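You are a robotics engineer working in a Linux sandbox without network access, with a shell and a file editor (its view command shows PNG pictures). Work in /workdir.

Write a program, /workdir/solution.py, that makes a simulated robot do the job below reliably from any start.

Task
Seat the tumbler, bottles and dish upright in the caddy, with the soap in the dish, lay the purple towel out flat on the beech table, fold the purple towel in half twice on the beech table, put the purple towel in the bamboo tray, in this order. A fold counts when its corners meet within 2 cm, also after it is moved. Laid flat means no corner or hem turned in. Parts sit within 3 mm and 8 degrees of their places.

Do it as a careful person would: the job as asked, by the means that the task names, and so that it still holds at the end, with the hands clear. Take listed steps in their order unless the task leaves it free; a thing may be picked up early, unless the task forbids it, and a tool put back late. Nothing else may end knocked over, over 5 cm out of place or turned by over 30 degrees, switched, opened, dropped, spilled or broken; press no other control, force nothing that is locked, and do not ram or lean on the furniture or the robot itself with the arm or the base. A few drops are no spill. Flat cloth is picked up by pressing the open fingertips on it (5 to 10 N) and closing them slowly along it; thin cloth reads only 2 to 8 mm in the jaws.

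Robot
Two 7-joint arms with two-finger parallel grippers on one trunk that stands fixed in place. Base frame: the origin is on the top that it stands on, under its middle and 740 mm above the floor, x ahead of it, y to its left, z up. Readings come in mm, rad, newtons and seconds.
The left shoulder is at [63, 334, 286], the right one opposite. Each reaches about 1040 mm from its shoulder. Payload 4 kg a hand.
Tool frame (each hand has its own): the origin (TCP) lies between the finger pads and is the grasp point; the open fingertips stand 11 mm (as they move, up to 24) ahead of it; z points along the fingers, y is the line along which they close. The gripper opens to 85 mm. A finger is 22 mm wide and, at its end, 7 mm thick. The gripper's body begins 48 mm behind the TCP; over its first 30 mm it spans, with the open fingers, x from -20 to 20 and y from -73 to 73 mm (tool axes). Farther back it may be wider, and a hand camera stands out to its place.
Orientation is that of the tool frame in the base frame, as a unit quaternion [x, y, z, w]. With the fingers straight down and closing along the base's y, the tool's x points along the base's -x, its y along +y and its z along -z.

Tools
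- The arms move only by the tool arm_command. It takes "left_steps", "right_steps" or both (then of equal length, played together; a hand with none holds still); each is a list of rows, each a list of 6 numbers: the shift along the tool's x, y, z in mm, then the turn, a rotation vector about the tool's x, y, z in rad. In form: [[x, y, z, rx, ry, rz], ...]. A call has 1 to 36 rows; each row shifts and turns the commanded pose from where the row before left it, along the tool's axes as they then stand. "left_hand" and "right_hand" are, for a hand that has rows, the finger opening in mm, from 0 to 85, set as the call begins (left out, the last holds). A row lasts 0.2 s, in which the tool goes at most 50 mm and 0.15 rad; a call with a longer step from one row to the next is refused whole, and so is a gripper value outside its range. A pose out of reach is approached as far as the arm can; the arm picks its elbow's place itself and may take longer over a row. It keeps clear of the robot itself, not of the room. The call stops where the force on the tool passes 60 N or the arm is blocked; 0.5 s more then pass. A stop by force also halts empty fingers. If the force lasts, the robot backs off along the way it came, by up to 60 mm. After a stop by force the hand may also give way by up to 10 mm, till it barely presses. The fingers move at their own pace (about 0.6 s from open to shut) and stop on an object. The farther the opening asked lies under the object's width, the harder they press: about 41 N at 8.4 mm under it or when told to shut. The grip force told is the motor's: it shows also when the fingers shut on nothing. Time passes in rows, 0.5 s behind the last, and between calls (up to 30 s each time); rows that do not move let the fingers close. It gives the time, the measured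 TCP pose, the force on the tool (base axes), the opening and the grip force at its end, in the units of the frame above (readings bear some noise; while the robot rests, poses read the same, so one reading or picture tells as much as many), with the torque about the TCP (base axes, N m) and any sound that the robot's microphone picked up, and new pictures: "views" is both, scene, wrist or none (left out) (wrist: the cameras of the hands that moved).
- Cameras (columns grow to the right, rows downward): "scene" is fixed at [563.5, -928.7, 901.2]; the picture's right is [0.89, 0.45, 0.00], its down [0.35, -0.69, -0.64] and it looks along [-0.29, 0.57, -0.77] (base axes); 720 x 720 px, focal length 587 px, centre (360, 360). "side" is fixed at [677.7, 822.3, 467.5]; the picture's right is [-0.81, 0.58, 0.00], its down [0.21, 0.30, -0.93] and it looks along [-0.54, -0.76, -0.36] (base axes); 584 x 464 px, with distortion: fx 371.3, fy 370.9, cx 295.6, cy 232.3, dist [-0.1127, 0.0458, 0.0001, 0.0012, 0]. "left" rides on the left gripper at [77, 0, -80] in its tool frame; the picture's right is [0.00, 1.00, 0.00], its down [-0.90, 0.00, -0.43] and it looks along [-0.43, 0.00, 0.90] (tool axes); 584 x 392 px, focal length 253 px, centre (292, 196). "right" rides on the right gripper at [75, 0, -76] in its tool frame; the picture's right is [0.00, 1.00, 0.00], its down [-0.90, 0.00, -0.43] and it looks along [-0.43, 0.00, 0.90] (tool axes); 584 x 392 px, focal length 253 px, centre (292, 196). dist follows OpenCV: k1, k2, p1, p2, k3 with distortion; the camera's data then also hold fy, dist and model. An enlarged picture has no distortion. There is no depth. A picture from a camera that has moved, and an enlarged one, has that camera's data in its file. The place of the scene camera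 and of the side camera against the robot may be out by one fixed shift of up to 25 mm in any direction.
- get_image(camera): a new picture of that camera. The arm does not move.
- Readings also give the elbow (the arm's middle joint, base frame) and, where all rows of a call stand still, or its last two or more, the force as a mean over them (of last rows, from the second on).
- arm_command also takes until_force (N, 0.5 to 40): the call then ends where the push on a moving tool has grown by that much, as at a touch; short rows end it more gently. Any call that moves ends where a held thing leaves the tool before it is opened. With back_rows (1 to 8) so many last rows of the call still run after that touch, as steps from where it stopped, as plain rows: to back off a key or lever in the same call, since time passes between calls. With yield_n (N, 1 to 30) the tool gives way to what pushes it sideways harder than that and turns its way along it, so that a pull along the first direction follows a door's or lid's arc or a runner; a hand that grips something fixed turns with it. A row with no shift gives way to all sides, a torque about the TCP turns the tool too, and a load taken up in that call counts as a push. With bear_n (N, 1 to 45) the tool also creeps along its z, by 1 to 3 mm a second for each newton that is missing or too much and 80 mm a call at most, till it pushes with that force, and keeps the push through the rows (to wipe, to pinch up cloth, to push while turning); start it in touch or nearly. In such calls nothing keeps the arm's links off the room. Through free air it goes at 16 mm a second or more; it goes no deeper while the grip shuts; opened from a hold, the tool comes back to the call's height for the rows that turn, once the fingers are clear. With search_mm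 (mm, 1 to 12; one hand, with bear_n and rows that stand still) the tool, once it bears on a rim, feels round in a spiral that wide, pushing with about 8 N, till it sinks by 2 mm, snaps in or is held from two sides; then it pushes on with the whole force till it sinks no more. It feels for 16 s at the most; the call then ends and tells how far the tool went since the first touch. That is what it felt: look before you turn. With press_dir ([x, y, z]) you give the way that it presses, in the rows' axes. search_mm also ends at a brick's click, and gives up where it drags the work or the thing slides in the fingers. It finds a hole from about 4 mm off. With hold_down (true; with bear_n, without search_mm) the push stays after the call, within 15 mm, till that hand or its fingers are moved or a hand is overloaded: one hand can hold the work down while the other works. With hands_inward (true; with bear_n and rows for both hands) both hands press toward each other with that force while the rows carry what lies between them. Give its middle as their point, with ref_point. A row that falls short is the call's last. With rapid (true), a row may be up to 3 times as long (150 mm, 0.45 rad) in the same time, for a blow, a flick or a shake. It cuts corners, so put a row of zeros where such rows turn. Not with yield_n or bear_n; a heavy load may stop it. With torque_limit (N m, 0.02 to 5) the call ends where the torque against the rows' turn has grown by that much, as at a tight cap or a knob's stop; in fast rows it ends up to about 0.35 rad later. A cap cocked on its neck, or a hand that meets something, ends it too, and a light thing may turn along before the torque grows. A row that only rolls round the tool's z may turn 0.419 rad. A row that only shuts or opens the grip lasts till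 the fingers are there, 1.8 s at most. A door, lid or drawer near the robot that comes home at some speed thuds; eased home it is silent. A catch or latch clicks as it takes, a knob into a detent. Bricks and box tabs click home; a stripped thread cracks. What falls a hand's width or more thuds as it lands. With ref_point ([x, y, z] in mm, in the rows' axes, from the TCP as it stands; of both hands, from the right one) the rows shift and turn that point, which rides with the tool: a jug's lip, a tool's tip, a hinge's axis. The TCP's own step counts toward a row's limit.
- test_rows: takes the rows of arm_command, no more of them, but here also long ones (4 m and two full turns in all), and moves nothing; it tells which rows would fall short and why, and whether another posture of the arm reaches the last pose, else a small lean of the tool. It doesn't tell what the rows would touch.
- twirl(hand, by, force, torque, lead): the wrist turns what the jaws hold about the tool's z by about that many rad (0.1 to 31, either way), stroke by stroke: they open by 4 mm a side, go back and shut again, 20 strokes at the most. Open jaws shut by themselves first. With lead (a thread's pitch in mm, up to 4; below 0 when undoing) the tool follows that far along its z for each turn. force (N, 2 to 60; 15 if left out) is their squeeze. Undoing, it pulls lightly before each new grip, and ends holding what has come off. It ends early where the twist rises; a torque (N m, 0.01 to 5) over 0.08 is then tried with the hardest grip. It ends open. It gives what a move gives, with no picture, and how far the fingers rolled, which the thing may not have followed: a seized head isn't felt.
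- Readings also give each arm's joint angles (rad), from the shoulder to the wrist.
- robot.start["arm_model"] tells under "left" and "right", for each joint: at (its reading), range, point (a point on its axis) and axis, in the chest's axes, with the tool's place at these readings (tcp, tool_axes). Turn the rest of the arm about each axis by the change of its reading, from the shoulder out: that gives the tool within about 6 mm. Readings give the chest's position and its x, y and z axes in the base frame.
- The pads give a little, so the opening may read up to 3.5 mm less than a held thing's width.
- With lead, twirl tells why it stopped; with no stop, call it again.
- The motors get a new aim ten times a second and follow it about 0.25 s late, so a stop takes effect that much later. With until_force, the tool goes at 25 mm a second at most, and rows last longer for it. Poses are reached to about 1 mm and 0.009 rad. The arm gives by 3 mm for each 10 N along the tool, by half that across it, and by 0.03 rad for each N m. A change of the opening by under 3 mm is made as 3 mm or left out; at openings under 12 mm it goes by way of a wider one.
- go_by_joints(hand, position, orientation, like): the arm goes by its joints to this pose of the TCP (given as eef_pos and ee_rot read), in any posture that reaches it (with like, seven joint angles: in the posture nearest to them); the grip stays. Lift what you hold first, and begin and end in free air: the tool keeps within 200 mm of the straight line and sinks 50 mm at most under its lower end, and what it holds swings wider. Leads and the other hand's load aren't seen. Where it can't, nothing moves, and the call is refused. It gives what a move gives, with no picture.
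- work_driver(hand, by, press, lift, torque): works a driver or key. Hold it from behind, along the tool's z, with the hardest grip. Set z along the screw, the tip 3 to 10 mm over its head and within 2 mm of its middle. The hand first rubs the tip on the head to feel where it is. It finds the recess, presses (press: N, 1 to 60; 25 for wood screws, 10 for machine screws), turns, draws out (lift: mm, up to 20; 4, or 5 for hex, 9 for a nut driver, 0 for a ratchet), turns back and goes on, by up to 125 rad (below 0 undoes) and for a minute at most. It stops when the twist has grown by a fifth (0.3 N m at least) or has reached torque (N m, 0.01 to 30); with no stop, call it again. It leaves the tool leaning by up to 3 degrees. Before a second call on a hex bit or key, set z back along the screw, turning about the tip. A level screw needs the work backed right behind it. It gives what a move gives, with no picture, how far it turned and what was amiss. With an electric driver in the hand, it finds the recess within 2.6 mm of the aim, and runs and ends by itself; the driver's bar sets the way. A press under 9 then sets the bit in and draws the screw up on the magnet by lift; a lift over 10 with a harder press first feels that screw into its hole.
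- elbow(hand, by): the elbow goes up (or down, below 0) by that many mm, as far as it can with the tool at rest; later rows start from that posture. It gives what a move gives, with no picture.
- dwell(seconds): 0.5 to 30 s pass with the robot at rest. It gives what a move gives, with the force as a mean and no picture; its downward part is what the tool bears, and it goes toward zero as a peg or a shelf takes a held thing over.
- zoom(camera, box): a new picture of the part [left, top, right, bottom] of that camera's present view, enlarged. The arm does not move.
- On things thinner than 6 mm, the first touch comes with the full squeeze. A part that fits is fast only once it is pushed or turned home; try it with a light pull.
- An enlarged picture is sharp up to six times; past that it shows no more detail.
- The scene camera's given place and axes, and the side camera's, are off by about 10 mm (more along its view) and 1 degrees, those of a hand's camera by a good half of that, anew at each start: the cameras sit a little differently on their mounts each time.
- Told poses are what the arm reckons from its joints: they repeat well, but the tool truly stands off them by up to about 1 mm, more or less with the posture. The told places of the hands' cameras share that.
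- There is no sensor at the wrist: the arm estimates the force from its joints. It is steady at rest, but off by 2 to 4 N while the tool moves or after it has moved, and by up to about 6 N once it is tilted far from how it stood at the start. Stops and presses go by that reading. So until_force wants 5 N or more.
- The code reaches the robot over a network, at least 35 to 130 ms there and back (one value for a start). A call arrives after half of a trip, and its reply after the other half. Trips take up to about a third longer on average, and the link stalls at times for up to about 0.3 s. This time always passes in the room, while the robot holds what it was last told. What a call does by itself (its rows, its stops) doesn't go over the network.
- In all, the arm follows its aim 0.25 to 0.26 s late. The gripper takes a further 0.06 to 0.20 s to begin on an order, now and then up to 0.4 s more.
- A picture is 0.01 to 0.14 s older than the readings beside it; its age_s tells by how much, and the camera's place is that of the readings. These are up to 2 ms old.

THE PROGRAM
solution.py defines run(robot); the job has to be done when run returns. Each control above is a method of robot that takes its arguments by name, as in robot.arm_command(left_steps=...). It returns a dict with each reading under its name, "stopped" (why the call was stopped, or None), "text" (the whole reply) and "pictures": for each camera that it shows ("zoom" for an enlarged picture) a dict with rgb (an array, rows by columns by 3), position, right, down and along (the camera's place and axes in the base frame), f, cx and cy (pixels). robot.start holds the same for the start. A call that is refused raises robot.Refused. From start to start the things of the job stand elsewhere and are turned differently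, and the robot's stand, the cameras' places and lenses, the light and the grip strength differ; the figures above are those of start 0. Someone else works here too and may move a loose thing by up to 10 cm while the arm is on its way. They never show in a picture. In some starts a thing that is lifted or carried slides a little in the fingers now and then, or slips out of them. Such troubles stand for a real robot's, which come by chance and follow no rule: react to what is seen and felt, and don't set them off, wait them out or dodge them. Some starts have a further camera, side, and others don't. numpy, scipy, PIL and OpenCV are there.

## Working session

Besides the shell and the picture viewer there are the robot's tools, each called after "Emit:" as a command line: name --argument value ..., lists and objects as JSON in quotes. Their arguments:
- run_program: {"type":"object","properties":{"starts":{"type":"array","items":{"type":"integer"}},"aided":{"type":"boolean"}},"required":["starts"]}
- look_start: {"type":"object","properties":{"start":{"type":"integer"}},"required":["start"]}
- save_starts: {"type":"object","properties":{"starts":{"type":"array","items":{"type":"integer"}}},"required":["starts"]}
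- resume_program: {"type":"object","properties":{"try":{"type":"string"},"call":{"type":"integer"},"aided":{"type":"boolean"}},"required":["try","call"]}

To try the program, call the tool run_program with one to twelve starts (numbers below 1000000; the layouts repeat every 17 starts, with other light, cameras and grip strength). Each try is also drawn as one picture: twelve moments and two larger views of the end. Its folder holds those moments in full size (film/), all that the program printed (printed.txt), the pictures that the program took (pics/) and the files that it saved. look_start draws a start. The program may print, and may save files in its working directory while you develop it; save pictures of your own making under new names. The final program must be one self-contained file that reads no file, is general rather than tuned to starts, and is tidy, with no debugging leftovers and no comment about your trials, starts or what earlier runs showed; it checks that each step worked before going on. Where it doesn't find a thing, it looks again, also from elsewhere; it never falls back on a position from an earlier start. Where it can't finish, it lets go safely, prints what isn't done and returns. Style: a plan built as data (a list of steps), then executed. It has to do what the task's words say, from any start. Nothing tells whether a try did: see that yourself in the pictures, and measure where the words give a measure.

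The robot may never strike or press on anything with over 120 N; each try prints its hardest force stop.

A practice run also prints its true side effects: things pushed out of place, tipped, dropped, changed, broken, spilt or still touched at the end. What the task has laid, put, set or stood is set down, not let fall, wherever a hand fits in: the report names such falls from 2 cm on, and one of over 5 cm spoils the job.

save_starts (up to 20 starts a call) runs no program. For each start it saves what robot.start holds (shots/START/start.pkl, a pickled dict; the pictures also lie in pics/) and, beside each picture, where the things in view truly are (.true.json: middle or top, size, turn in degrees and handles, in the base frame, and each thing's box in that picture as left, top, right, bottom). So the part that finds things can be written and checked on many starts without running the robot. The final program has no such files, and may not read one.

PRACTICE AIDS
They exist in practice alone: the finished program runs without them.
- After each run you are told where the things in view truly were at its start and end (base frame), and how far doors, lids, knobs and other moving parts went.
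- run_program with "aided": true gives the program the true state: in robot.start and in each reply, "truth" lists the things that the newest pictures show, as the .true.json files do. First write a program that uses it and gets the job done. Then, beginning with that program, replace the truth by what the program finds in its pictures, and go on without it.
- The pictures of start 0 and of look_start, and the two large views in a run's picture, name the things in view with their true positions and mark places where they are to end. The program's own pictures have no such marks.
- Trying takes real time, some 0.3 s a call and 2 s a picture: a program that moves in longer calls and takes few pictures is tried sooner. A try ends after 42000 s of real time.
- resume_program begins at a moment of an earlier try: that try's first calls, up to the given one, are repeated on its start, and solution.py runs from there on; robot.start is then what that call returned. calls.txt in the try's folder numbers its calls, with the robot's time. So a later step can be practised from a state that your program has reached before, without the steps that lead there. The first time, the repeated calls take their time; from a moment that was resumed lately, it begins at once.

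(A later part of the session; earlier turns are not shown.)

```bash
cd /workdir; sed -n 1,420p dev/p3_towel.py
```

```text
# ---------------------------------------------------------------- seeing the towel

TOWEL_LONG, TOWEL_SHORT, CLOTH = 497., 300., 4.

# A convex corner of an outline: where it is, its angle, its index on the outline and the directions of its sides.
Corner = namedtuple('Corner', 'point angle index sides')


class Edge(namedtuple('Edge', 'start end whole')):
    """A straight stretch of an outline, with the cloth on its left; `whole` if it is a full side of the towel."""

    @property
    def size(self):
        return length(self.end - self.start)

    @property
    def outward(self):
        return -across(unit(self.end - self.start))


def cloth_mask(view):
    """The patch of purplish pixels that holds the most surely purple ones."""
    red, green, blue = view.logs()
    sure = ndimage.binary_opening((red + blue - 2 * green > 0.3) & (blue > red - 0.05), iterations=2)
    likely = ndimage.binary_opening((red + blue - 2 * green > 0.22) & (blue > green - 0.02) & (red > green + 0.03))
    labels, _ = ndimage.label(sure | likely)
    areas = np.bincount(labels[sure], minlength=1)
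    if areas.max() < 600:
        raise Trouble('the towel is not in view')
    return ndimage.binary_fill_holes(labels == areas.argmax())


def tip_ray(view, distance):
    """The line of sight to the middle of the lowest finger's length of a hanging cloth."""
    rays = view.ray(np.argwhere(cloth_mask(view))[:, ::-1])
    lowest = rays[np.argmin(rays[:, 2] / length(rays[:, :2]))]
    return unit(rays[length(rays - lowest) < 42 / distance].mean(axis=0))


def meeting_point(origins, rays):
    """The point nearest to some lines of sight, and its greatest distance from one of them."""
    aside = np.eye(3) - np.einsum('ni,nj->nij', rays, rays)
    point = np.linalg.solve(aside.sum(axis=0), np.einsum('nij,nj->i', aside, origins))
    return point, length(np.einsum('nij,nj->ni', aside, point - origins)).max()


def shading_steps(image):
    """The sharp part of an image's slope along its rows."""
    return ndimage.gaussian_filter(image, 1.4, order=(0, 1)) - ndimage.gaussian_filter(image, (1.4, 4), order=(0, 1))


class Outline:
    """The outline of the purple cloth in a view, taken as lying at the given height."""

    SPACING = 2.

    def __init__(self, view, height=CLOTH):
        self.view, self.height = view, height
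        contours, _ = cv2.findContours(cloth_mask(view).astype(np.uint8), cv2.RETR_EXTERNAL, cv2.CHAIN_APPROX_NONE)
        pixels = max(contours, key=len)[::-1, 0].astype(float)
        pixels = self._sharpened(ndimage.gaussian_filter1d(pixels, 1., axis=0, mode='wrap'))
        points = view.on_plane(pixels, height)[:, :2]
        if cross(points, np.roll(points, -1, axis=0)).sum() < 0:
            points = points[::-1]
        points = np.vstack([points, points[:1]])
        arc = np.r_[0, np.cumsum(length(np.diff(points, axis=0)))]
        self.points = np.array([np.interp(np.arange(0, arc[-1], self.SPACING), arc, c) for c in points.T]).T
        self.seen = view.clear(view.pixel(lifted(self.points, height)))
        moments = cv2.moments(self.points.astype(np.float32))
        self.area = moments['m00']
        self.middle = np.array([moments['m10'], moments['m01']]) / self.area

    def _sharpened(self, pixels):
        """Moves each outline pixel to where the colour changes most."""
        rgb = cv2.GaussianBlur(self.view.rgb.astype(np.float32), (0, 0), 0.8)
        tint = (rgb[..., 2] - rgb[..., 1]) / (rgb.sum(axis=2) + 30)
        normal = across(unit(np.roll(pixels, -2, axis=0) - np.roll(pixels, 2, axis=0)))
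        offsets = np.arange(-3, 3.1, 0.5)
        change = np.abs(np.gradient(sample(tint, pixels[:, None] + offsets[:, None] * normal[:, None]), axis=1)) ** 2
        shift = change @ offsets / (change.sum(axis=1) + 1e-9)
        return pixels + ndimage.gaussian_filter1d(shift, 1., mode='wrap')[:, None] * normal

    def along(self, index, start, stop):
        """Indices of the outline from `start` to `stop` mm past an index (before it, where negative)."""
        steps = np.arange(abs(start), abs(stop) + 1, self.SPACING) * np.sign(stop) / self.SPACING
        return (index + steps.astype(int)) % len(self.points)

    def inward(self, index, span=50):
        """The direction that halves the outline's angle at an index."""
        ends = self.points[[self.along(index, span, span)[0], self.along(index, span, -span)[0]]]
        back, ahead = unit(ends - self.points[index])[::-1]
        return direction(bearing(ahead) + (bearing(back) - bearing(ahead)) % 360 / 2)

    def depth(self, point):
        """How far inside the outline a point lies."""
        return cv2.pointPolygonTest(self.points.astype(np.float32), tuple(map(float, point)), True)

    def corners(self, least, most):
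        """Sharp convex corners with straight edges."""
        before, after = (np.roll(self.points, k, axis=0) - self.points for k in (12, -12))
        bend = np.degrees(np.arctan2(cross(after, before), np.sum(after * before, axis=1))) % 360
        found = []
        for index in np.flatnonzero((bend == ndimage.minimum_filter1d(bend, 25, mode='wrap')) & (bend < 135)):
            sides = [self.along(index, 8, reach) for reach in (50, -50)]
            if not all(self.seen[side].all() for side in sides):
                continue
            lines = [fit_line(self.points[side]) for side in sides]
            (p, u, rough_u), (q, v, rough_v) = lines
            angle = np.degrees(np.arccos(np.clip(u @ v, -1, 1)))
            if not least < angle < most or max(rough_u, rough_v) > 2.:
                continue
            point = p + u * cross(q - p, v) / cross(u, v)
            if length(point - self.points[index]) < 9:
                found.append(Corner(point, angle, index, (u, v)))
        return found

    def straight_run(self, index, way, tolerance=10.):
        """Where the outline stops running straight from an index, forward or back (way 1 or -1)."""
        indices = self.along(index, 8, way * 540)
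        for count in range(20, len(indices), 2):
            points = self.points[indices[:count]]
            chord = unit(points[-1] - points[0])
            if np.abs(cross(chord, points - points[0])).max() > tolerance or not self.seen[indices[count]]:
                break
        return self.points[indices[count - 6]]

    def seam(self, start, way):
        """How sharply the shading steps across the line from a point on, as it does along the edge of an upper layer."""
        grid = start + np.arange(30, 110, 2)[:, None, None] * way + np.arange(-16, 16, 0.5)[:, None] * across(way)
        shade = sample(self.view.logs(0.6).mean(axis=0), self.view.pixel(lifted(grid, self.height + CLOTH)))
        return np.median(np.abs(shading_steps(shade)).max(axis=1))

    def edges(self):
        """The straight stretches that begin at a square corner and are long enough to hold the towel by."""
        corners, found = self.corners(75, 105), []
        for corner, way in product(corners, (1, -1)):
            end = self.straight_run(corner.index, way)
            mates = [c.point for c in corners if length(c.point - end) < 30]
            end = mates[0] if mates else end
            size = length(end - corner.point)
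            whole = bool(mates) and min(abs(size - TOWEL_LONG), abs(size - TOWEL_SHORT)) < 15
            if size > 190:
                found.append(Edge(*(corner.point, end)[::way], whole))
        return found

    def rectangle(self):
        """The least rectangle round the outline: middle, direction of its side nearest to x, and its two sizes."""
        middle, sizes, angle = cv2.minAreaRect(self.points.astype(np.float32))
        quarters = round(angle / 90)
        return np.array(middle), direction(angle - 90 * quarters), np.array(sizes[::-1] if quarters % 2 else sizes)

    def quadrangle(self):
        """Where the lines along the four sides meet: the rear right corner, then on round to the left."""
        middle, way, sizes = self.rectangle()
        local, lines = (self.points - middle) @ np.column_stack([way, across(way)]), []
        for axis, sign in ((0, -1), (1, -1), (0, 1), (1, 1)):
            side = (sign * local[:, axis] > 0) & (np.abs(local[:, 1 - axis]) < sizes[1 - axis] / 2 - 30)
            lines.append(fit_line(self.points[side])[:2])
        return np.array([p + u * cross(q - p, v) / cross(u, v) for (p, u), (q, v) in zip(lines, lines[1:] + lines[:1])])

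    def is_oblong(self, sizes, slack):
        """Whether the outline is a rectangle of these sizes, the first along x, with all its corners out."""
        if not self.seen.all() or np.abs(self.rectangle()[2] - sizes).max() > 40:
            return False
        corners = self.quadrangle()
        sides = np.roll(corners, -1, axis=0) - corners
        strays = np.abs([cross(unit(side), self.points - corner) for side, corner in zip(sides, corners)]).min(axis=0)
        NOTE('oblong', length(sides), np.diff(length(corners[:2] - corners[2:])), strays.max(), np.array([-self.depth(c) for c in corners]))
        return max(np.abs(length(sides) - np.tile(sizes, 2)).max(), strays.max(), *(-self.depth(c) - 2 for c in corners),
                   np.ptp(length(corners[:2] - corners[2:])) / 2.5) < slack


def track(points, shift, outlines):
    """Points of a cloth's rim have slid by about `shift`: returns a function that tells where any point has gone."""
    middle = points.mean(axis=0)
    shown = [outline.view.clear(outline.view.pixel(lifted(points + shift, outline.height)), 12) for outline in outlines]

    def moved(change, what):
        return middle + shift + change[:2] + (what - middle) @ turn((0, 0, change[2]))[:2, :2].T

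    def misses(change):
        depths = [outline.depth(point) for outline, use in zip(outlines, shown) for point in moved(change, points[use])]
        return np.r_[depths, change / (10, 10, 2)]

    def slopes(change):
        return np.column_stack([misses(change + step) - misses(change - step) for step in np.eye(3)]) / 2

    change = np.zeros(3)
    for scale in (15, 3):
        change = least_squares(misses, change, slopes, loss='cauchy', f_scale=scale).x
    NOTE('track', change, np.sum(shown, axis=1), np.mean(np.abs(misses(change)) < 3))
    return partial(moved, change)


def layer_corners(view, corner, sides, height, stagger):
    """The corners of a folded cloth's layers in a close view from above, measured along `sides`, the top layer's first.
    Its edges are the innermost sharp steps in the shading; other layers show as tips of the outline, and a hidden one
    is taken to end `stagger` short of them along the first side."""
    scale, slants = np.arange(-20, 80, 0.5), np.arange(-0.3, 0.31, 0.02)
    grid = np.stack(np.meshgrid(scale, scale, indexing='ij'), axis=-1)
    pixels = view.pixel(lifted(corner + grid @ sides, height))
    cloth, shade = sample(cloth_mask(view).astype(float), pixels) > 0.5, sample(view.logs(0.6).mean(axis=0), pixels)
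    shade[~ndimage.binary_erosion(cloth, iterations=2, border_value=1)] = np.median(shade[cloth]) - 0.6
    rows, edges = np.flatnonzero(np.abs(scale - 35) < 18), []
    for image in (shade.T, shade):
        lines = np.arange(len(scale))[:, None, None] + slants[:, None] * (rows - rows.mean())
        strength = np.abs(sample(shading_steps(image), np.stack(np.broadcast_arrays(lines, rows), axis=-1)).mean(axis=-1))
        first = max(np.flatnonzero(strength.max(axis=1) > 0.011).max() - 10, 0)
        line, slant = np.unravel_index(strength[first:].argmax(), strength[first:].shape)
        edges.append((scale[first + line] - 35 * slants[slant], slants[slant]))
    (a, slant_a), (b, slant_b) = edges
    tips = [grid[cloth][np.argmin(grid[cloth] @ direction(angle))] for angle in range(20, 71, 10)]
    points = np.vstack([np.linalg.solve([[1, -slant_a], [-slant_b, 1]], [a, b]), *tips, tips[3] + (stagger, 0)])
    NOTE('spread', points[0], np.unique(points[1:], axis=0).tolist())
    return points


def fit_line(points):
    """A point of the best line, its direction from the first point to the last, and the points' scatter about it."""
    middle = points.mean(axis=0)
    way = np.linalg.svd(points - middle, full_matrices=False)[2][0]
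    way = way * np.sign(way @ (points[-1] - points[0]))
    return middle, way, cross(way, points - middle).std()


# ---------------------------------------------------------------- handling the towel

FINGERTIP = 23.     # ahead of the TCP
PINCH_OPENING, PINCH_FORCE, HEM_INSET = 60, 9, 42.
STACK_OPENING, TOP_LAYER_OPENING = 80, 50
STACK_SLIDE = 48.
DRAWN = 30.     # how far a pinch at an edge draws the cloth in
HALVED, QUARTERED = (247., 300.), (249., 153.)
CORNERS_APART = 19.5
ROCK, STROKE = 5., 24.
TRAY_INSIDE, TRAY_FLOOR = np.array([288., 188.]), 6.
UPRIGHT = np.zeros(2)
FLAT_REAR = 64.
HANG_X, HANG_Y, HANG_HEIGHT, TIP_HEIGHT = 440., -50., 775., 240.

# A fold carries the edge between the `near` corners (the right hand's, then the left's) over onto the `far` ones. The
# hands pinch at `grips` and let go at `aims`, each given as (inward from its corner, along the edge toward the left hand).
# `fullness` shapes their arc. The outer layer of the second fold has the longer way round and falls short; the first
# fold is laid a little askew, which shares that out between the upper and the lower half of the stack.
Fold = namedtuple('Fold', 'layers near far opening grips aims fullness')
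FIRST_FOLD = Fold(1, (1, 2), (0, 3), 60, ((24.5, 16), (24.5, -16)), ((64, 2), (62, -19)),
                  (0.96, 0.85, 0.9, 0.8, 0.8, 1))
SECOND_FOLD = Fold(2, (2, 3), (1, 0), STACK_OPENING, ((28, 28), (28, -16)), ((73.5, 32), (73.5, -11)),
                   (0.96, 0.92, 0.9, 0.93, 0.97, 1))


def fingertip(pose):
    return pose.position + FINGERTIP * pose.axes[:, 2]


def level(hand, position, roll, tilt=90., swing=0.):
    """A pose that points toward the other arm's side, with the camera below (roll 0) or above (roll 180)."""
    return Pose(np.array(position, float), 180 + swing + SIDE[hand] * (90 - roll), tilt * direction(swing - 90 * SIDE[hand]))


def from_the_front(hang, x, y):
    """Legs that hang a cloth down before the table and draw it over the front edge till the hands are at (x, y)."""
    up = [(TABLE_FRONT - 30, y, hang + 45)] + 4 * [(TABLE_FRONT + 55, y, hang + 45)] + [(TABLE_FRONT + 55, y, hang - 50)]
    out = [(TABLE_FRONT + 40 - hang + slope * share * hang, y, share * hang)
           for share, slope in ((0.7, 0.85), (0.47, 0.7), (0.24, 0.6))]
    return up, out + [(x + 50, y, CLOTH + 36), (x - 3, y, CLOTH + 24), (x, y, CLOTH + 8)]


def with_a_sweep(hang, start, end):
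    """Legs that hang a cloth over `start`, brush its hem along the table, and draw it down till the hands are at `end`."""
    start, end = np.array(start, float), np.array(end, float)
    way = unit(end - start)
    return ([(*(start + 60 * way), hang + 50), (*start, hang + 35)],
            [(*(start + 100 * way), hang - 35), (*(end - 30 * way), CLOTH + 36), (*(end + 3 * way), CLOTH + 24), (*end, CLOTH + 8)])


class TowelWork:
    """Works the towel in the free lane of the table between the caddy (at y = low) and the tray (at y = high)."""

    def __init__(self, arms):
        self.arms, self.tray = arms, None
        self.low = self.high = self.middle = self.flat_y = self.fold_y = 0.
        self.spot, self.view = None, None       # where the towel is expected, and its picture if it has lain still since
        self.corners = {}                       # where its layers' corners were seen in that time
        self.hangs = self.lays = 0              # how often it has been hung up, and laid out since then
        self.folded = False
        self.overhang = 0.                      # how far the last fold juts out over the corners that it hides
        self.stagger = 0.                       # how far apart the corners were that the second fold covers
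        self.slack = 0.                         # added to what the checks allow, as the tries go by

    # ---- looking

    def mark_out(self, caddy):
        """Finds the tray and the lane, and has the hands keep off the caddy from now on."""
        self.low = caddy.place(CUBE * caddy.kind.size / 2)[:, 1].max()
        self.arms.move({RIGHT: self.arms.reachable(RIGHT, (400, self.low - 100, 330), 180)})
        self.arms.obstacles = np.vstack([TRUNK_SHAPE] + [balls(*caddy.place([(-110, 0, z), (110, 0, z)]), 42) for z in (14, 64)])
        self.find_tray()
        self.spot = (330, self.flat_y)

    def find_tray(self):
        """Looks for the tray where it was last seen, then from further places."""
        arms, views = self.arms, []
        first = self.tray.position[:2] if self.tray else np.array([390., 250.])
        for shifts in (((0, 70), (0, -40)), ((-60, 230), (40, -170))):
            for shift in shifts:
                arms.move({LEFT: arms.reachable(LEFT, (*(first + shift), 340), 270)}, openings={LEFT: WIDE_OPEN}, rest=1)
                views.append(arms.view(LEFT))
            tray, share = find_rims(TRAY, views)
            NOTE('tray', tray.position, bearing(tray.axes[:, 0]), share)
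            if share > 0.5:
                break
        else:
            raise Trouble('the tray was not found')
        self.tray = Thing(TRAY, tray.position * (1, 1, 0), turn((0, 0, wrap(2 * bearing(tray.axes[:, 0])) / 2)))
        self.high = self.tray.points[:, 1].min() - 3
        self.middle = (self.low + self.high) / 2
        self.flat_y = float(np.clip(-60., self.low + 180, self.high - 165))
        self.fold_y = float(np.clip(-50., self.low + 230, self.high - 192))

    def has_lane(self):
        return self.tray is not None and self.high - self.low > TOWEL_SHORT + 40

    def park(self, hand):
        return self.arms.reachable(hand, (400, self.middle + 340 * SIDE[hand], 330), 180)

    def park_both(self):
        self.arms.move({hand: self.park(hand) for hand in HANDS})
        for hand in HANDS:
            self.arms.straighten(hand)

    def is_parked(self):
        return all(length(self.arms.position(hand) - self.park(hand).position) < 30 for hand in HANDS)

    def onlooker(self, spot):
        return LEFT if spot[1] > self.high - 100 else RIGHT

    def survey(self):
        """The view that shows most of the towel, taken with the hands empty."""
        arms, spot, outlines = self.arms, self.spot, []
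        spares = [(430, self.high), (430, self.low), (200, self.middle), (330, self.middle)]
        for yaw, height in ((270, 370), (180, 420), (270, 440), (180, 440), (270, 440)):
            hand = self.onlooker(spot)
            arms.move({hand: arms.reachable(hand, (*(spot - 20 * direction(yaw)), height), yaw),
                       OTHER[hand]: self.park(OTHER[hand])}, openings={hand: WIDE_OPEN})
            try:
                outlines.append(Outline(arms.view(hand)))
            except Trouble:
                spares.append(spares.pop(0))
                spot = spares[-1]
                continue
            if outlines[-1].seen.all() or len(outlines) == 3:
                break
            spot = np.clip(outlines[-1].middle, (220, self.low), (480, self.high + 100))
        if not outlines:
            raise Trouble('the towel was not found')
        return max(outlines, key=lambda outline: (outline.seen.all(), outline.area)).view

    def outline(self, height=CLOTH):
        self.view = self.view or self.survey()
        return Outline(self.view, height)

    def expect(self, x, y):
        """Notes that the towel is about to be moved to there."""
        self.spot, self.view, self.corners = (x, y), None, {}

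    def is_free(self, point, margin):
        return self.low + margin < point[1] < self.high - margin and 60 + margin < point[0] < TABLE_FRONT - margin

    def within_tray(self, points, margin):
        return np.all(np.abs((points - self.tray.position[:2]) @ self.tray.axes[:2, :2]) < TRAY_INSIDE / 2 - margin)

    # ---- holding

    def holds(self, hand):
        return 0.9 < self.arms.opening(hand) < 45

    def carry(self, paths, step=35., **options):
        self.arms.move(paths, step=step, **options)
        if not all(self.holds(hand) for hand in paths):
            raise Trouble('the cloth slipped out')

    def pinch(self, paths, opening=PINCH_OPENING, force=PINCH_FORCE, slide=np.zeros(3)):
        """Brings the open fingertips down along the paths, presses them on the cloth and shuts them.
        With a `slide`, the hands come down that far short of the paths and make it up as they shut."""
        arms = self.arms
        paths = {hand: [offset(pose, -slide) for pose in path] for hand, path in paths.items()}
        for extra in (0, 4, 7):
            arms.move(paths, openings={hand: opening + extra for hand in paths})
            arms.grip({hand: opening + extra for hand in paths}, rows=2, bear_n=force + extra)
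            if slide.any():
                arms.move({hand: offset(arms.pose(hand), slide) for hand in paths}, step=25, rest=3,
                          openings={hand: 0 for hand in paths}, bear_n=force + extra)
            else:
                arms.grip({hand: 0 for hand in paths}, bear_n=force + extra)
            paths = {hand: [arms.shifted(hand, 20 * UP), path[-1]] for hand, path in paths.items()
                     if not 1.8 < arms.opening(hand) < 45}
            if not paths:
                return
        raise Trouble('the jaws caught no cloth')

    def release(self, hands, opening=WIDE_OPEN, follow=(0., 0.)):
        """Lets go, moving by `follow` as the fingers open and keeping the lower finger off the table, and rises."""
        arms = self.arms
        arms.move({hand: arms.shifted(hand, (*follow, opening / 2 * abs(arms.axes(hand)[2, 1]))) for hand in hands},
                  step=10, rest=2, openings={hand: opening for hand in hands})
        self.rise(hands)

    def rise(self, hands):
        paths = {hand: [self.arms.shifted(hand, 70 * UP), self.arms.in_the_open(hand, 260)] for hand in hands}
        for _ in range(3):
            with suppress(Slip):    # cloth that clings to an open finger ends the move as it comes off
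                return self.arms.move(paths)

    def withdraw(self, hands):
        """Opens and parks some hands one by one; a hand that is hemmed in waits for the other."""
        arms = self.arms
        for hand in 2 * sorted(hands, key=lambda h: -arms.position(h)[2]):
            with suppress(Trouble):
```

```bash
cd /workdir; sed -n 420,835p dev/p3_towel.py
```

```text
            with suppress(Trouble):
                arms.move({hand: offset(arms.pose(hand), max(0, 200 - arms.position(hand)[2]) * UP)}, openings={hand: WIDE_OPEN})
                arms.move({hand: self.park(hand)})

    def put_down(self):
        """Lowers whatever cloth the hands hold onto the lane, lets go and takes the hands away."""
        arms = self.arms
        self.expect(*self.spot)
        holding = [hand for hand in HANDS if self.holds(hand)]
        if holding and max(arms.position(hand)[2] for hand in holding) > 90:
            self.withdraw(set(HANDS) - set(holding))
            aside = min(130, length(arms.position(LEFT) - arms.position(RIGHT)) / 2) * (len(holding) - 1)
            self.expect(370, self.middle)
            with suppress(Trouble):
                arms.move({hand: [arms.reachable(hand, (370, self.middle + aside * SIDE[hand], z),
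                                                 180 + 90 * SIDE[hand] * (aside > 0))
                                  for z in (420, 70)] for hand in holding}, step=35)
        if holding:
            arms.grip({hand: 60 for hand in holding})
        self.withdraw(HANDS)

    # ---- from a heap to a towel folded along its diagonal

    def hang_from(self, outline):
        """One hand pinches the towel and holds it up: a heap at another end at each try, a folded towel
        by its top layer where the corners meet. Returns that hand."""
        arms = self.arms
        way, inset, height, opening = (225, 70, 18, TOP_LAYER_OPENING) if self.folded else (137 * self.hangs, 40, 12, PINCH_OPENING)
        self.hangs, self.lays, self.folded = self.hangs + (not self.folded), 0, False
        spots = {index: outline.points[index] + inset * outline.inward(index) for index in range(0, len(outline.points), 3)}
        free = [index for index, spot in spots.items() if self.is_free(spot, 40) or self.within_tray(spot, 48)]
        if not free:
            raise Trouble('no part of the towel lies free')
        index = max(free, key=lambda i: outline.points[i] @ direction(way))
        hand = LEFT if length(spots[index] - SHOULDER[LEFT][:2]) < 690 else RIGHT
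        yaw = easier_yaw(hand, spots[index], bearing(outline.inward(index)))
        floor, top = (TRAY_FLOOR, 480) if self.within_tray(spots[index], 0) else (0, 330)
        self.park_both()
        self.pinch({hand: [arms.reachable(hand, (*spots[index], z + floor), yaw, direction(yaw), ahead=FINGERTIP)
                           for z in (180, 60, height)]}, opening)
        self.carry({hand: [arms.at_height(hand, top), level(hand, (HANG_X, HANG_Y, HANG_HEIGHT), 180)]}, rest=4)
        return hand

    def take_tip(self, hand):
        """Takes the lowest tip of the towel that hangs from the other hand, and returns the distance between the grips."""
        arms, holder, side = self.arms, OTHER[hand], SIDE[hand]

        def sight(shift):
            arms.move({hand: level(hand, (HANG_X + shift, HANG_Y + 190 * side, TIP_HEIGHT + 55), 0)},
                      openings={hand: WIDE_OPEN}, rest=1)
            view = arms.view(hand)
            return view.origin, tip_ray(view, 270)

        for swing in (0, 0, 35, 35, -35, -35):
            if swing:
                self.carry({holder: level(holder, arms.position(holder), 180, swing=swing)}, rest=8)
            origin, ray = sight(0)
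            rise = TIP_HEIGHT - origin[2] - ray[2] * (HANG_Y - origin[1]) / ray[1]
            lift = np.clip(arms.position(holder)[2] + (max(rise, -130) if rise < 25 else rise + 30), 470, HANG_HEIGHT + 40)
            self.carry({holder: level(holder, (HANG_X, HANG_Y, lift), 180, swing=swing)}, rest=2)
            if rise < -130 and lift > 470:
                continue
            tip, miss = meeting_point(*map(np.array, zip(sight(-80), sight(80))))
            if miss > 12 or length(tip - (HANG_X, HANG_Y, TIP_HEIGHT)) > 150 or tip[2] < 200:
                continue
            arms.move({hand: [level(hand, tip + (0, back * side, 0), 0) for back in (110, 50, -5)]}, step=30)
            arms.grip({hand: 0})
            if self.holds(hand):
                return length(arms.position(hand) - arms.position(holder))
        raise Trouble('the hanging tip was not caught')

    def hand_over(self, hand, distance):
        """Both hands hold the towel: this one takes it up, and the other lets go."""
        arms, other, aside = self.arms, OTHER[hand], max(60., 0.25 * distance)
        self.carry({hand: [level(hand, (HANG_X, HANG_Y + aside * SIDE[hand], 520), 90),
                           level(hand, (HANG_X, HANG_Y, HANG_HEIGHT), 180)],
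                    other: [level(other, (HANG_X, HANG_Y + aside * SIDE[other], 520), 90),
                            level(other, (HANG_X, HANG_Y + 1.6 * aside * SIDE[other], HANG_HEIGHT - 0.65 * distance), 0, 70)]})
        arms.grip({other: WIDE_OPEN})
        arms.move({other: arms.pose(other)._replace(position=arms.position(other) - 50 * arms.axes(other)[:, 2])}, rest=3)

    def lay_diagonal(self, distance):
        """The hands hold opposite corners: the towel is drawn out and laid down doubled, which bares a short edge."""
        arms, angle = self.arms, 72
        line, ahead = direction(angle), direction(angle - 90)
        yaws = {LEFT: angle + 180, RIGHT: angle + 40}
        end = np.array([400, max(self.low + 80, -260)])
        self.carry({hand: arms.reachable(hand, (400, -20 + 0.36 * distance * SIDE[hand], 480), yaws[hand],
                                         lean=np.array([0., -35. * SIDE[hand]])) for hand in HANDS})

        def places(*stations):
            return {RIGHT: [arms.reachable(RIGHT, (*(end - back * ahead), z), yaws[RIGHT]) for back, z in stations],
                    LEFT: [arms.reachable(LEFT, (*(end - back * ahead + (distance - 8) * line), max(z, 70)), yaws[LEFT])
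                           for back, z in stations]}
        self.carry(places((200, 420), (280, 350)), rest=3)
        self.carry(places((280, 290), (240, 235), (110, 110), (0, 42)))
        self.release([LEFT])

    def lay_by_ear(self):
        """The right hand holds a corner of the doubled towel: the left takes the next one, and they lay the towel out."""
        arms, held = self.arms, self.arms.position(RIGHT)[:2]
        arms.move({LEFT: arms.reachable(LEFT, (*(held + (-90, 270)), 260), 270)}, openings={LEFT: WIDE_OPEN})
        outline = Outline(arms.view(LEFT))
        ears = [corner for corner in outline.corners(70, 110)
                if 140 < length(corner.point - held) < TOWEL_SHORT + 10 and self.is_free(corner.point, 40)]
        if not ears:
            raise Trouble('no corner lies next to the held one')
        ear = min(ears, key=lambda corner: corner.point[0])
        along, inward = sorted(ear.sides, key=lambda side: side @ (ear.point - held))
        point, hang = ear.point + 16 * along + HEM_INSET * inward, TOWEL_LONG - 50
        plan = self.plan_hold([point, point + 250 * along], 82, from_the_front(hang, FLAT_REAR + 45, self.flat_y), holding=RIGHT)
        for leg, hand in product(plan[1:], HANDS):      # the pinch lies farther down the towel than the other grip
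            leg[hand] = [offset(pose, -20 * SIDE[hand] * min(pose.position[2] / hang, 1) * UP) for pose in leg[hand]]
        notch = outline.straight_run(ear.index, 1 if inward is ear.sides[0] else -1, 5.)
        NOTE('seams', outline.seam(notch, unit(held - notch)) * 1000, outline.seam(notch, inward) * 1000)
        if plan and outline.seam(notch, unit(held - notch)) > 3 * outline.seam(notch, inward):
            # The corner is the lower layer's, so the long edge would hang folded in; turning the hands swings it open.
            for hand, spin in ((LEFT, 33), (RIGHT, -60)):
                above, place = plan[1][hand][1], (TABLE_FRONT - 40, self.flat_y) + 121 * SIDE[hand] * direction(115)
                plan[1][hand][2:2] = 6 * [arms.reachable(hand, (*place, above.position[2]), above.yaw + spin)]
        self.drape(plan, (-10, 0), holding=RIGHT)

    def open_up(self, outline):
        """A hanging towel ends in a corner, and one that hangs from a corner ends in the opposite one."""
        hand = OTHER[self.hang_from(outline)]
        distance = self.take_tip(hand)
        for _ in range(5):
            self.hand_over(hand, distance)
            hand = OTHER[hand]
            distance = self.take_tip(hand)
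            if distance > 495 and hand == LEFT:
                self.lay_diagonal(distance)
                return self.lay_by_ear()
        raise Trouble('no two opposite corners were caught')

    # ---- two hands side by side

    def abreast(self, stations, span, flips, tip=(0., 0.), pinching=False):
        """Paths for the fingertips of both hands; a station is the place midway and the bearing from right to left."""
        paths = {hand: [] for hand in HANDS}
        for point, height, angle in stations:
            line = direction(angle)
            for spread in range(0, 31, 5):
                poses = {hand: self.arms.reachable(hand, (*(point + SIDE[hand] * span / 2 * line), height),
                                                   angle + flips[hand], line if pinching else None,
                                                   tip - SIDE[hand] * spread * line, FINGERTIP) for hand in HANDS}
                if arms_gap(poses) > 15:
                    break
            else:
                raise Trouble('the hands would touch')
            for hand, pose in poses.items():
                paths[hand].append(pose._replace(position=pose.position + 11 * np.sin(np.radians(length(pose.lean))) * UP))
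        return paths

    def plan_abreast(self, span, *legs, holding=None):
        """Paths for legs of stations, each with its lean, with the hands turned as suits them best; empty if none do."""
        plans = []
        for flips in ({LEFT: a, RIGHT: b + 20 * (holding == RIGHT)} for a, b in product((0, 180), repeat=2)):
            try:
                paths = [self.abreast(stations, span - 3 * (n > 0), flips, tip, n == 0) for n, (stations, tip) in enumerate(legs)]
            except Trouble:
                continue
            if holding and abs(wrap(paths[0][holding][0].yaw - self.arms.pose(holding).yaw)) > 90:
                continue
            poses = {hand: [pose for path in paths for pose in path[hand]] for hand in HANDS}
            twist = np.abs(np.unwrap([[last_joint(hand, p) for p in poses[hand]] for hand in HANDS], period=360)).max()
            if twist < 160:
                plans.append((twist / 10 + sum(length(path[hand][-1].lean) for path in paths for hand in HANDS), paths))
        return min(plans, key=lambda plan: plan[0], default=(0, []))[1]

    def plan_hold(self, points, final, legs, thickness=CLOTH, holding=None, lift=100, tip=UPRIGHT):
        """Plans to pinch the towel across the line through two points and to carry it along legs of places;
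        `final` is then the bearing from the right hand to the left."""
        first = final + wrap(2 * (bearing(points[1] - points[0]) - final)) / 2
        middle = np.mean(points, axis=0)
        legs = [([(np.array(place[:2]), place[2], final) for place in places], UPRIGHT) for places in legs]
        legs[0][0][:0] = [(middle, lift, first)] if lift else []
        down = [(middle, z, first) for z in (200, 50, thickness - 1)]
        return self.plan_abreast(length(points[1] - points[0]), (down, tip), *legs, holding=holding)

    def take(self, plan, holding=None, **pinching):
        """Carries out the first two legs of a plan: the pinch and the lift."""
        if not plan:
            raise Trouble('the hands cannot take this hold')
        if not holding:
            self.park_both()
        self.pinch({hand: path for hand, path in plan[0].items() if hand != holding}, **pinching)
        self.carry(plan[1], rest=3)

    def drape(self, plan, follow, **taking):
        self.take(plan, **taking)
        self.carry(plan[2], step=30)
        self.release(HANDS, PINCH_OPENING + 10, follow)

    # ---- laying flat

    def hem_points(self, outline, edge):
        """The places nearest to an edge's ends where both fingers land on cloth that lies on the table."""
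        along, inward, points = unit(edge.end - edge.start), -edge.outward, []
        for end, way in ((edge.start, along), (edge.end, -along)):
            for distance in range(16, 130, 4):
                rim = outline.points[np.argmin(length(outline.points - end - distance * way)
                                               + 3 * np.abs((outline.points - end) @ way - distance))]
                point = rim + HEM_INSET * inward
                fingers = [point + k * PINCH_OPENING / 2 * inward for k in (-1, 1)]
                if outline.depth(fingers[1]) > 12 and all(self.is_free(f, 0) for f in fingers):
                    points.append(point)
                    break
        return points if len(points) == 2 and length(points[1] - points[0]) > 165 else None

    def plan_lay(self, points, edge):
        """Plans to hang the towel from a short edge and lay it out along x, with that hem hanging over the table's front."""
        along = unit(edge.end - edge.start)
        y = self.flat_y + np.sign(along[1]) * ((np.mean(points, axis=0) - (edge.start + edge.end) / 2) @ along)
        hang = TOWEL_LONG - HEM_INSET - PINCH_OPENING / 2
        return self.plan_hold(points, 90, with_a_sweep(hang, (115, max(y, -80)), (TABLE_FRONT + 20, y)))

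    def draw_back(self, edge):
        """Presses two fingertips on the towel near its rear edge and slides it into its place."""
        arms, along = self.arms, unit(edge.start - edge.end)
        down, back = {}, {}
        for hand in HANDS:
            start = (edge.start + edge.end) / 2 - 35 * across(along) + 100 * SIDE[hand] * along
            end = np.array([FLAT_REAR + 35, self.flat_y + 100 * SIDE[hand]])
            last = arms.reachable(hand, (*end, CLOTH + 4), 180, lean=np.array([-15., 0.]), ahead=FINGERTIP)
            down[hand] = [last._replace(position=last.position + (*(start - end), rise)) for rise in (150, 40, 2)]
            back[hand] = np.r_[end - start, 0]
        self.park_both()
        arms.move(down, openings={hand: 0 for hand in HANDS})
        arms.grip({hand: 0 for hand in HANDS}, rows=2, bear_n=8)
        arms.move({hand: arms.pose(hand)._replace(position=arms.position(hand) + back[hand]) for hand in HANDS},
                  step=10, bear_n=8)
        self.rise(HANDS)

    def spread(self):
        """Brings the towel a stage nearer to lying flat, by the means that suits how it lies."""
        outline = self.outline()
        edges = [edge for edge in outline.edges() if edge.size < TOWEL_SHORT + 25 and outline.area > 90000]
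        NOTE('edges', *[(e.start.round().tolist(), e.end.round().tolist(), e.whole) for e in edges])
        self.slack += 0.2
        self.expect(330, self.flat_y)
        self.folded &= outline.area < 85000
        for edge in edges:
            if (edge.whole and edge.outward[0] < -0.9 and max(edge.start[0], edge.end[0]) > FLAT_REAR + 12
                    and outline.points[:, 0].max() > TABLE_FRONT + 5):
                return self.draw_back(edge)
        for edge in sorted(edges, key=lambda e: -2 * e.whole - e.size / 1000 - 1.2 * e.outward[0]):
            points = self.lays < 2 and self.hem_points(outline, edge)
            plan = points and self.plan_lay(points, edge)
            if plan:
                self.lays += 1
                return self.drape(plan, (30, 0))
        return self.open_up(outline)

    def is_flat(self):
        outline = self.outline()
        return (outline.is_oblong((TOWEL_LONG, TOWEL_SHORT - 3), 7 + self.slack)
                and outline.points[:, 0].max() < TABLE_FRONT + 12)

    # ---- folding

    def fold_over(self, fold, pull=(0., 0.)):
        """Pinches an edge, draws the towel along by `pull`, and lays the edge where the opposite one is then seen."""
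        arms, height = self.arms, fold.layers * CLOTH
        outline = self.outline(height)
        near, far = outline.quadrangle()[[fold.near, fold.far], :]
        way, line = unit(np.mean(far - near, axis=0)), unit(far[1] - far[0])
        points, goals, drawn = near + np.dot(fold.grips, (way, line)), far + np.dot(fold.aims, (-way, line)), pull - DRAWN * way
        start, end = points.mean(axis=0) + pull, goals.mean(axis=0) + drawn
        crease, radius = (start + end) / 2, length(end - start) / 2
        arc = [(*(crease - share * radius * np.cos(angle) * way), share * radius * np.sin(angle) + rise)
               for angle, share, rise in zip(np.radians([30, 60, 90, 120, 150, 180]), fold.fullness,
                                             np.linspace(2 * height, 11 * fold.layers + 12, 6))]
        plan = self.plan_hold(points, bearing(line), (arc[:3], arc[3:]), height, lift=0, tip=2.5 * fold.layers * way)
        self.expect(*(crease + radius * way * 0.65))
        self.take(plan, opening=fold.opening, force=PINCH_FORCE + fold.layers - 1)
        rim = outline.points[(outline.points - far[1]) @ way > -45]
        moved = track(rim[::3], drawn, [Outline(arms.view(hand), height) for hand in HANDS])
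        shifts = {hand: np.r_[goal - fingertip(plan[2][hand][-1])[:2], 0] for hand, goal in zip((RIGHT, LEFT), moved(goals))}
        NOTE('far', *moved(far), 'shifts', *shifts.values())
        self.carry({hand: [offset(pose, shifts[hand]) for pose in plan[2][hand]] for hand in HANDS}, step=20)
        self.folded, self.lays = True, 0
        self.overhang = np.inf
        self.brush_open(way, {LEFT: 11 * fold.layers + 1, RIGHT: 15 * fold.layers - 3})
        laid = self.outline(1.5 * height + 2).quadrangle()[fold.far, :]
        NOTE('overhang', *(laid - moved(far)))
        self.overhang = length(laid - moved(far))[fold.layers - 1:].max()

    def brush_open(self, way, tops):
        """Lets go of the hem that the pinch has turned up, and turns it down like a page with the shut fingers."""
        arms = self.arms
        arms.grip({hand: PINCH_OPENING for hand in HANDS}, rows=2)
        poses = arms.poses()

        def stroke(*stations):
            return {hand: [arms.reachable(hand, (*(fingertip(pose)[:2] + ahead * way), tops[hand] + rise), pose.yaw,
                                          lean=pose.lean, ahead=FINGERTIP)
                           for ahead, rise in stations] for hand, pose in poses.items()}
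        arms.move(stroke((0, 47), (-33, 47)), step=25)
        LOOK(arms)
        arms.grip({hand: 0 for hand in HANDS})
        arms.move(stroke((-33, 1), (-5, 1), (25, 8), (50, 11), (85, 7)), step=10)
        LOOK(arms)
        self.rise(HANDS)

    def fold_lengthwise(self):
        """Folds the front half back, after drawing the towel so far forward that the fold comes to lie near the table's edge."""
        rear, self.stagger = self.outline().quadrangle()[[0, 3]].mean(axis=0), 0.
        self.fold_over(FIRST_FOLD, (TABLE_FRONT - HALVED[0] - DRAWN - 30, self.fold_y) - rear)

    def is_halved(self):
        outline = self.outline(2 * CLOTH)
        return (outline.is_oblong(HALVED, 16 + self.slack) and outline.points[:, 1].max() < self.high - 28
                and self.overhang < CORNERS_APART - 1
                and all(self.corner_gap(index, 2 * CLOTH) < CORNERS_APART for index in (3, 0)))

    def fold_across(self):
        """Folds the left half onto the right, and draws the top layer out if it falls short."""
        self.stagger = np.ptp(self.corners[0][:-1, 0])
        self.fold_over(SECOND_FOLD)
        for _ in range(3):
            if not (self.lies_quartered() and CORNERS_APART - 1 < self.corner_gap(0, 4 * CLOTH) < 40):
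                break
            self.draw_out(0, 4 * CLOTH)

    def lies_quartered(self):
        return self.overhang < CORNERS_APART - 3 and self.outline(3 * CLOTH).is_oblong(QUARTERED, 17 + self.slack)

    def is_quartered(self):
        return self.lies_quartered() and self.corner_gap(0, 4 * CLOTH) < CORNERS_APART

    # ---- where the corners meet

    def corner_frame(self, index, height):
        """A corner of the folded towel's outline, numbered as in its quadrangle, and the directions of its two sides."""
        corners = self.outline(height).quadrangle()
        return corners[index], unit(corners[[(index + 1) % 4, index - 1]] - corners[index])

    def corner_gap(self, index, height):
        """Looks straight down on a corner, and returns the greatest distance between the layers' corners there."""
        if index not in self.corners:
            arms, (corner, sides) = self.arms, self.corner_frame(index, height)
            hand, lean = self.onlooker(self.outline(height).middle), np.array([0., 12.])
            place = np.r_[corner, 330] - tool_axes(270, lean) @ arms.lenses[hand].origin
            arms.move({hand: arms.reachable(hand, place, 270, lean=lean), OTHER[hand]: self.park(OTHER[hand])},
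                      openings={hand: WIDE_OPEN}, rest=1)
            view = arms.view(hand, lifted(corner + (30 + 50 * CUBE[:, :2]) @ sides, height))
            self.corners[index] = layer_corners(view, corner, sides, height, self.stagger)
            NOTE('corner', index, corner + self.corners[index][0] @ sides)
        return length(self.corners[index][:, None] - self.corners[index]).max()

    def draw_out(self, index, height):
        """Walks the top layer toward the corner that lies farthest from its own. The hand rests on its outer finger
        while the inner one gathers some cloth, and then on the inner one while the outer spreads that out."""
        arms, (corner, sides), (top, *others) = self.arms, self.corner_frame(index, height), self.corners[index]
        short = unit(max(others - top, key=length))
        way, spot = unit(short @ sides), corner + (top + 18 + PINCH_OPENING / 2 * np.abs(short)) @ sides
        hand = self.onlooker(self.outline(height).middle)
        yaw = easier_yaw(hand, spot, bearing(way) + 90)

        def rocked(point, angle):
            return arms.reachable(hand, point, yaw, across(way), angle * way, FINGERTIP)
        self.expect(*self.spot)
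        arms.move({hand: [rocked((*spot, 1.5 * height + rise), -ROCK) for rise in (120, 12, -4)]}, openings={hand: PINCH_OPENING})
        for angle, opening, slide in ((-ROCK, PINCH_OPENING - STROKE, STROKE / 2), (ROCK, PINCH_OPENING, STROKE / 4)):
            arms.move({hand: rocked(fingertip(arms.pose(hand)), angle)}, rest=2, bear_n=8)
            arms.move({hand: offset(arms.pose(hand), np.r_[slide * way, 0])}, rest=2, openings={hand: opening}, bear_n=8)
        self.rise([hand])

    # ---- into the tray

    def put_in(self):
        """Pinches the folded towel along its last fold, and draws it down into the tray with its hems trailing."""
        middle, along, sizes = self.outline(4 * CLOTH).rectangle()
        self.park_both()
        self.find_tray()
        centre, axis, aside = self.tray.position[:2], self.tray.axes[:2, 0], self.tray.axes[:2, 1]
        spot = middle + (sizes[1] / 2 - 55 - STACK_SLIDE) * across(along)
        legs = [[(*(centre + y * aside), z) for y, z in leg] for leg in ([(-62, 105)], [(-56, 78), (-38, 56), (-14, 38), (-4, 31)])]
        plans = (self.plan_hold(spot + np.outer((-apart, apart), along), bearing(sign * axis), legs, 4 * CLOTH + 2)
                 for apart, sign in product((85, 95, 105), (1, -1)))
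        plan = next(filter(None, plans), [])
        self.expect(*middle)
        self.take(plan, opening=STACK_OPENING, force=PINCH_FORCE + 3, slide=np.r_[-STACK_SLIDE * across(along), 0])
        self.expect(*centre)
        self.carry(plan[2], step=10)
        self.smooth_out(aside)

    def smooth_out(self, aside):
        """Tips the ridge that the hands hold over toward the hems, which slides the top layer out over the others.
        The finger on that side then pins the hems, and the other draws the ridge out toward the fold."""
        arms, poses = self.arms, self.arms.poses()

        def pin(angle, opening):
            """From the TCP to the tip of the finger that pins."""
            tipping = turn(np.r_[-angle * across(aside), 0])
            return tipping @ np.r_[-(opening / 2 + 3.5) * aside, -finger_reach(opening)]

        def tipped(before, after, shift):
            return {hand: Pose(arms.position(hand) + pin(*before) - pin(*after) + shift, pose.yaw, pose.lean + after[0] * aside)
                    for hand, pose in poses.items()}
        self.carry(tipped((0, 18), (25, 18), (*(-13 * aside), 4)), swing=5)
        self.carry(tipped((25, 18), (50, 18), (*(-12 * aside), -10)), swing=5)
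        arms.grip({hand: 0 for hand in HANDS}, rows=3, bear_n=PINCH_FORCE + 3)
        stages = (50, 18), (50, 36), (50, 54), (25, 54), (0, 54), (0, STACK_OPENING)
        for before, after in zip(stages, stages[1:]):
            with suppress(Slip):
                arms.move(tipped(before, after, (*-aside, -2)), step=6, swing=5, rest=1,
                          openings={hand: after[1] for hand in HANDS}, bear_n=PINCH_FORCE + 3)
        self.rise(HANDS)

    def is_in_tray(self):
        outline = self.outline(TRAY_FLOOR + 3 * CLOTH)
        NOTE('in tray', *outline.rectangle(), outline.area)
        return (self.within_tray(outline.points, -4) and np.abs(outline.rectangle()[2] - QUARTERED).max() < 40
                and self.overhang < CORNERS_APART - 3 and self.corner_gap(0, TRAY_FLOOR + 4 * CLOTH) < CORNERS_APART)
```

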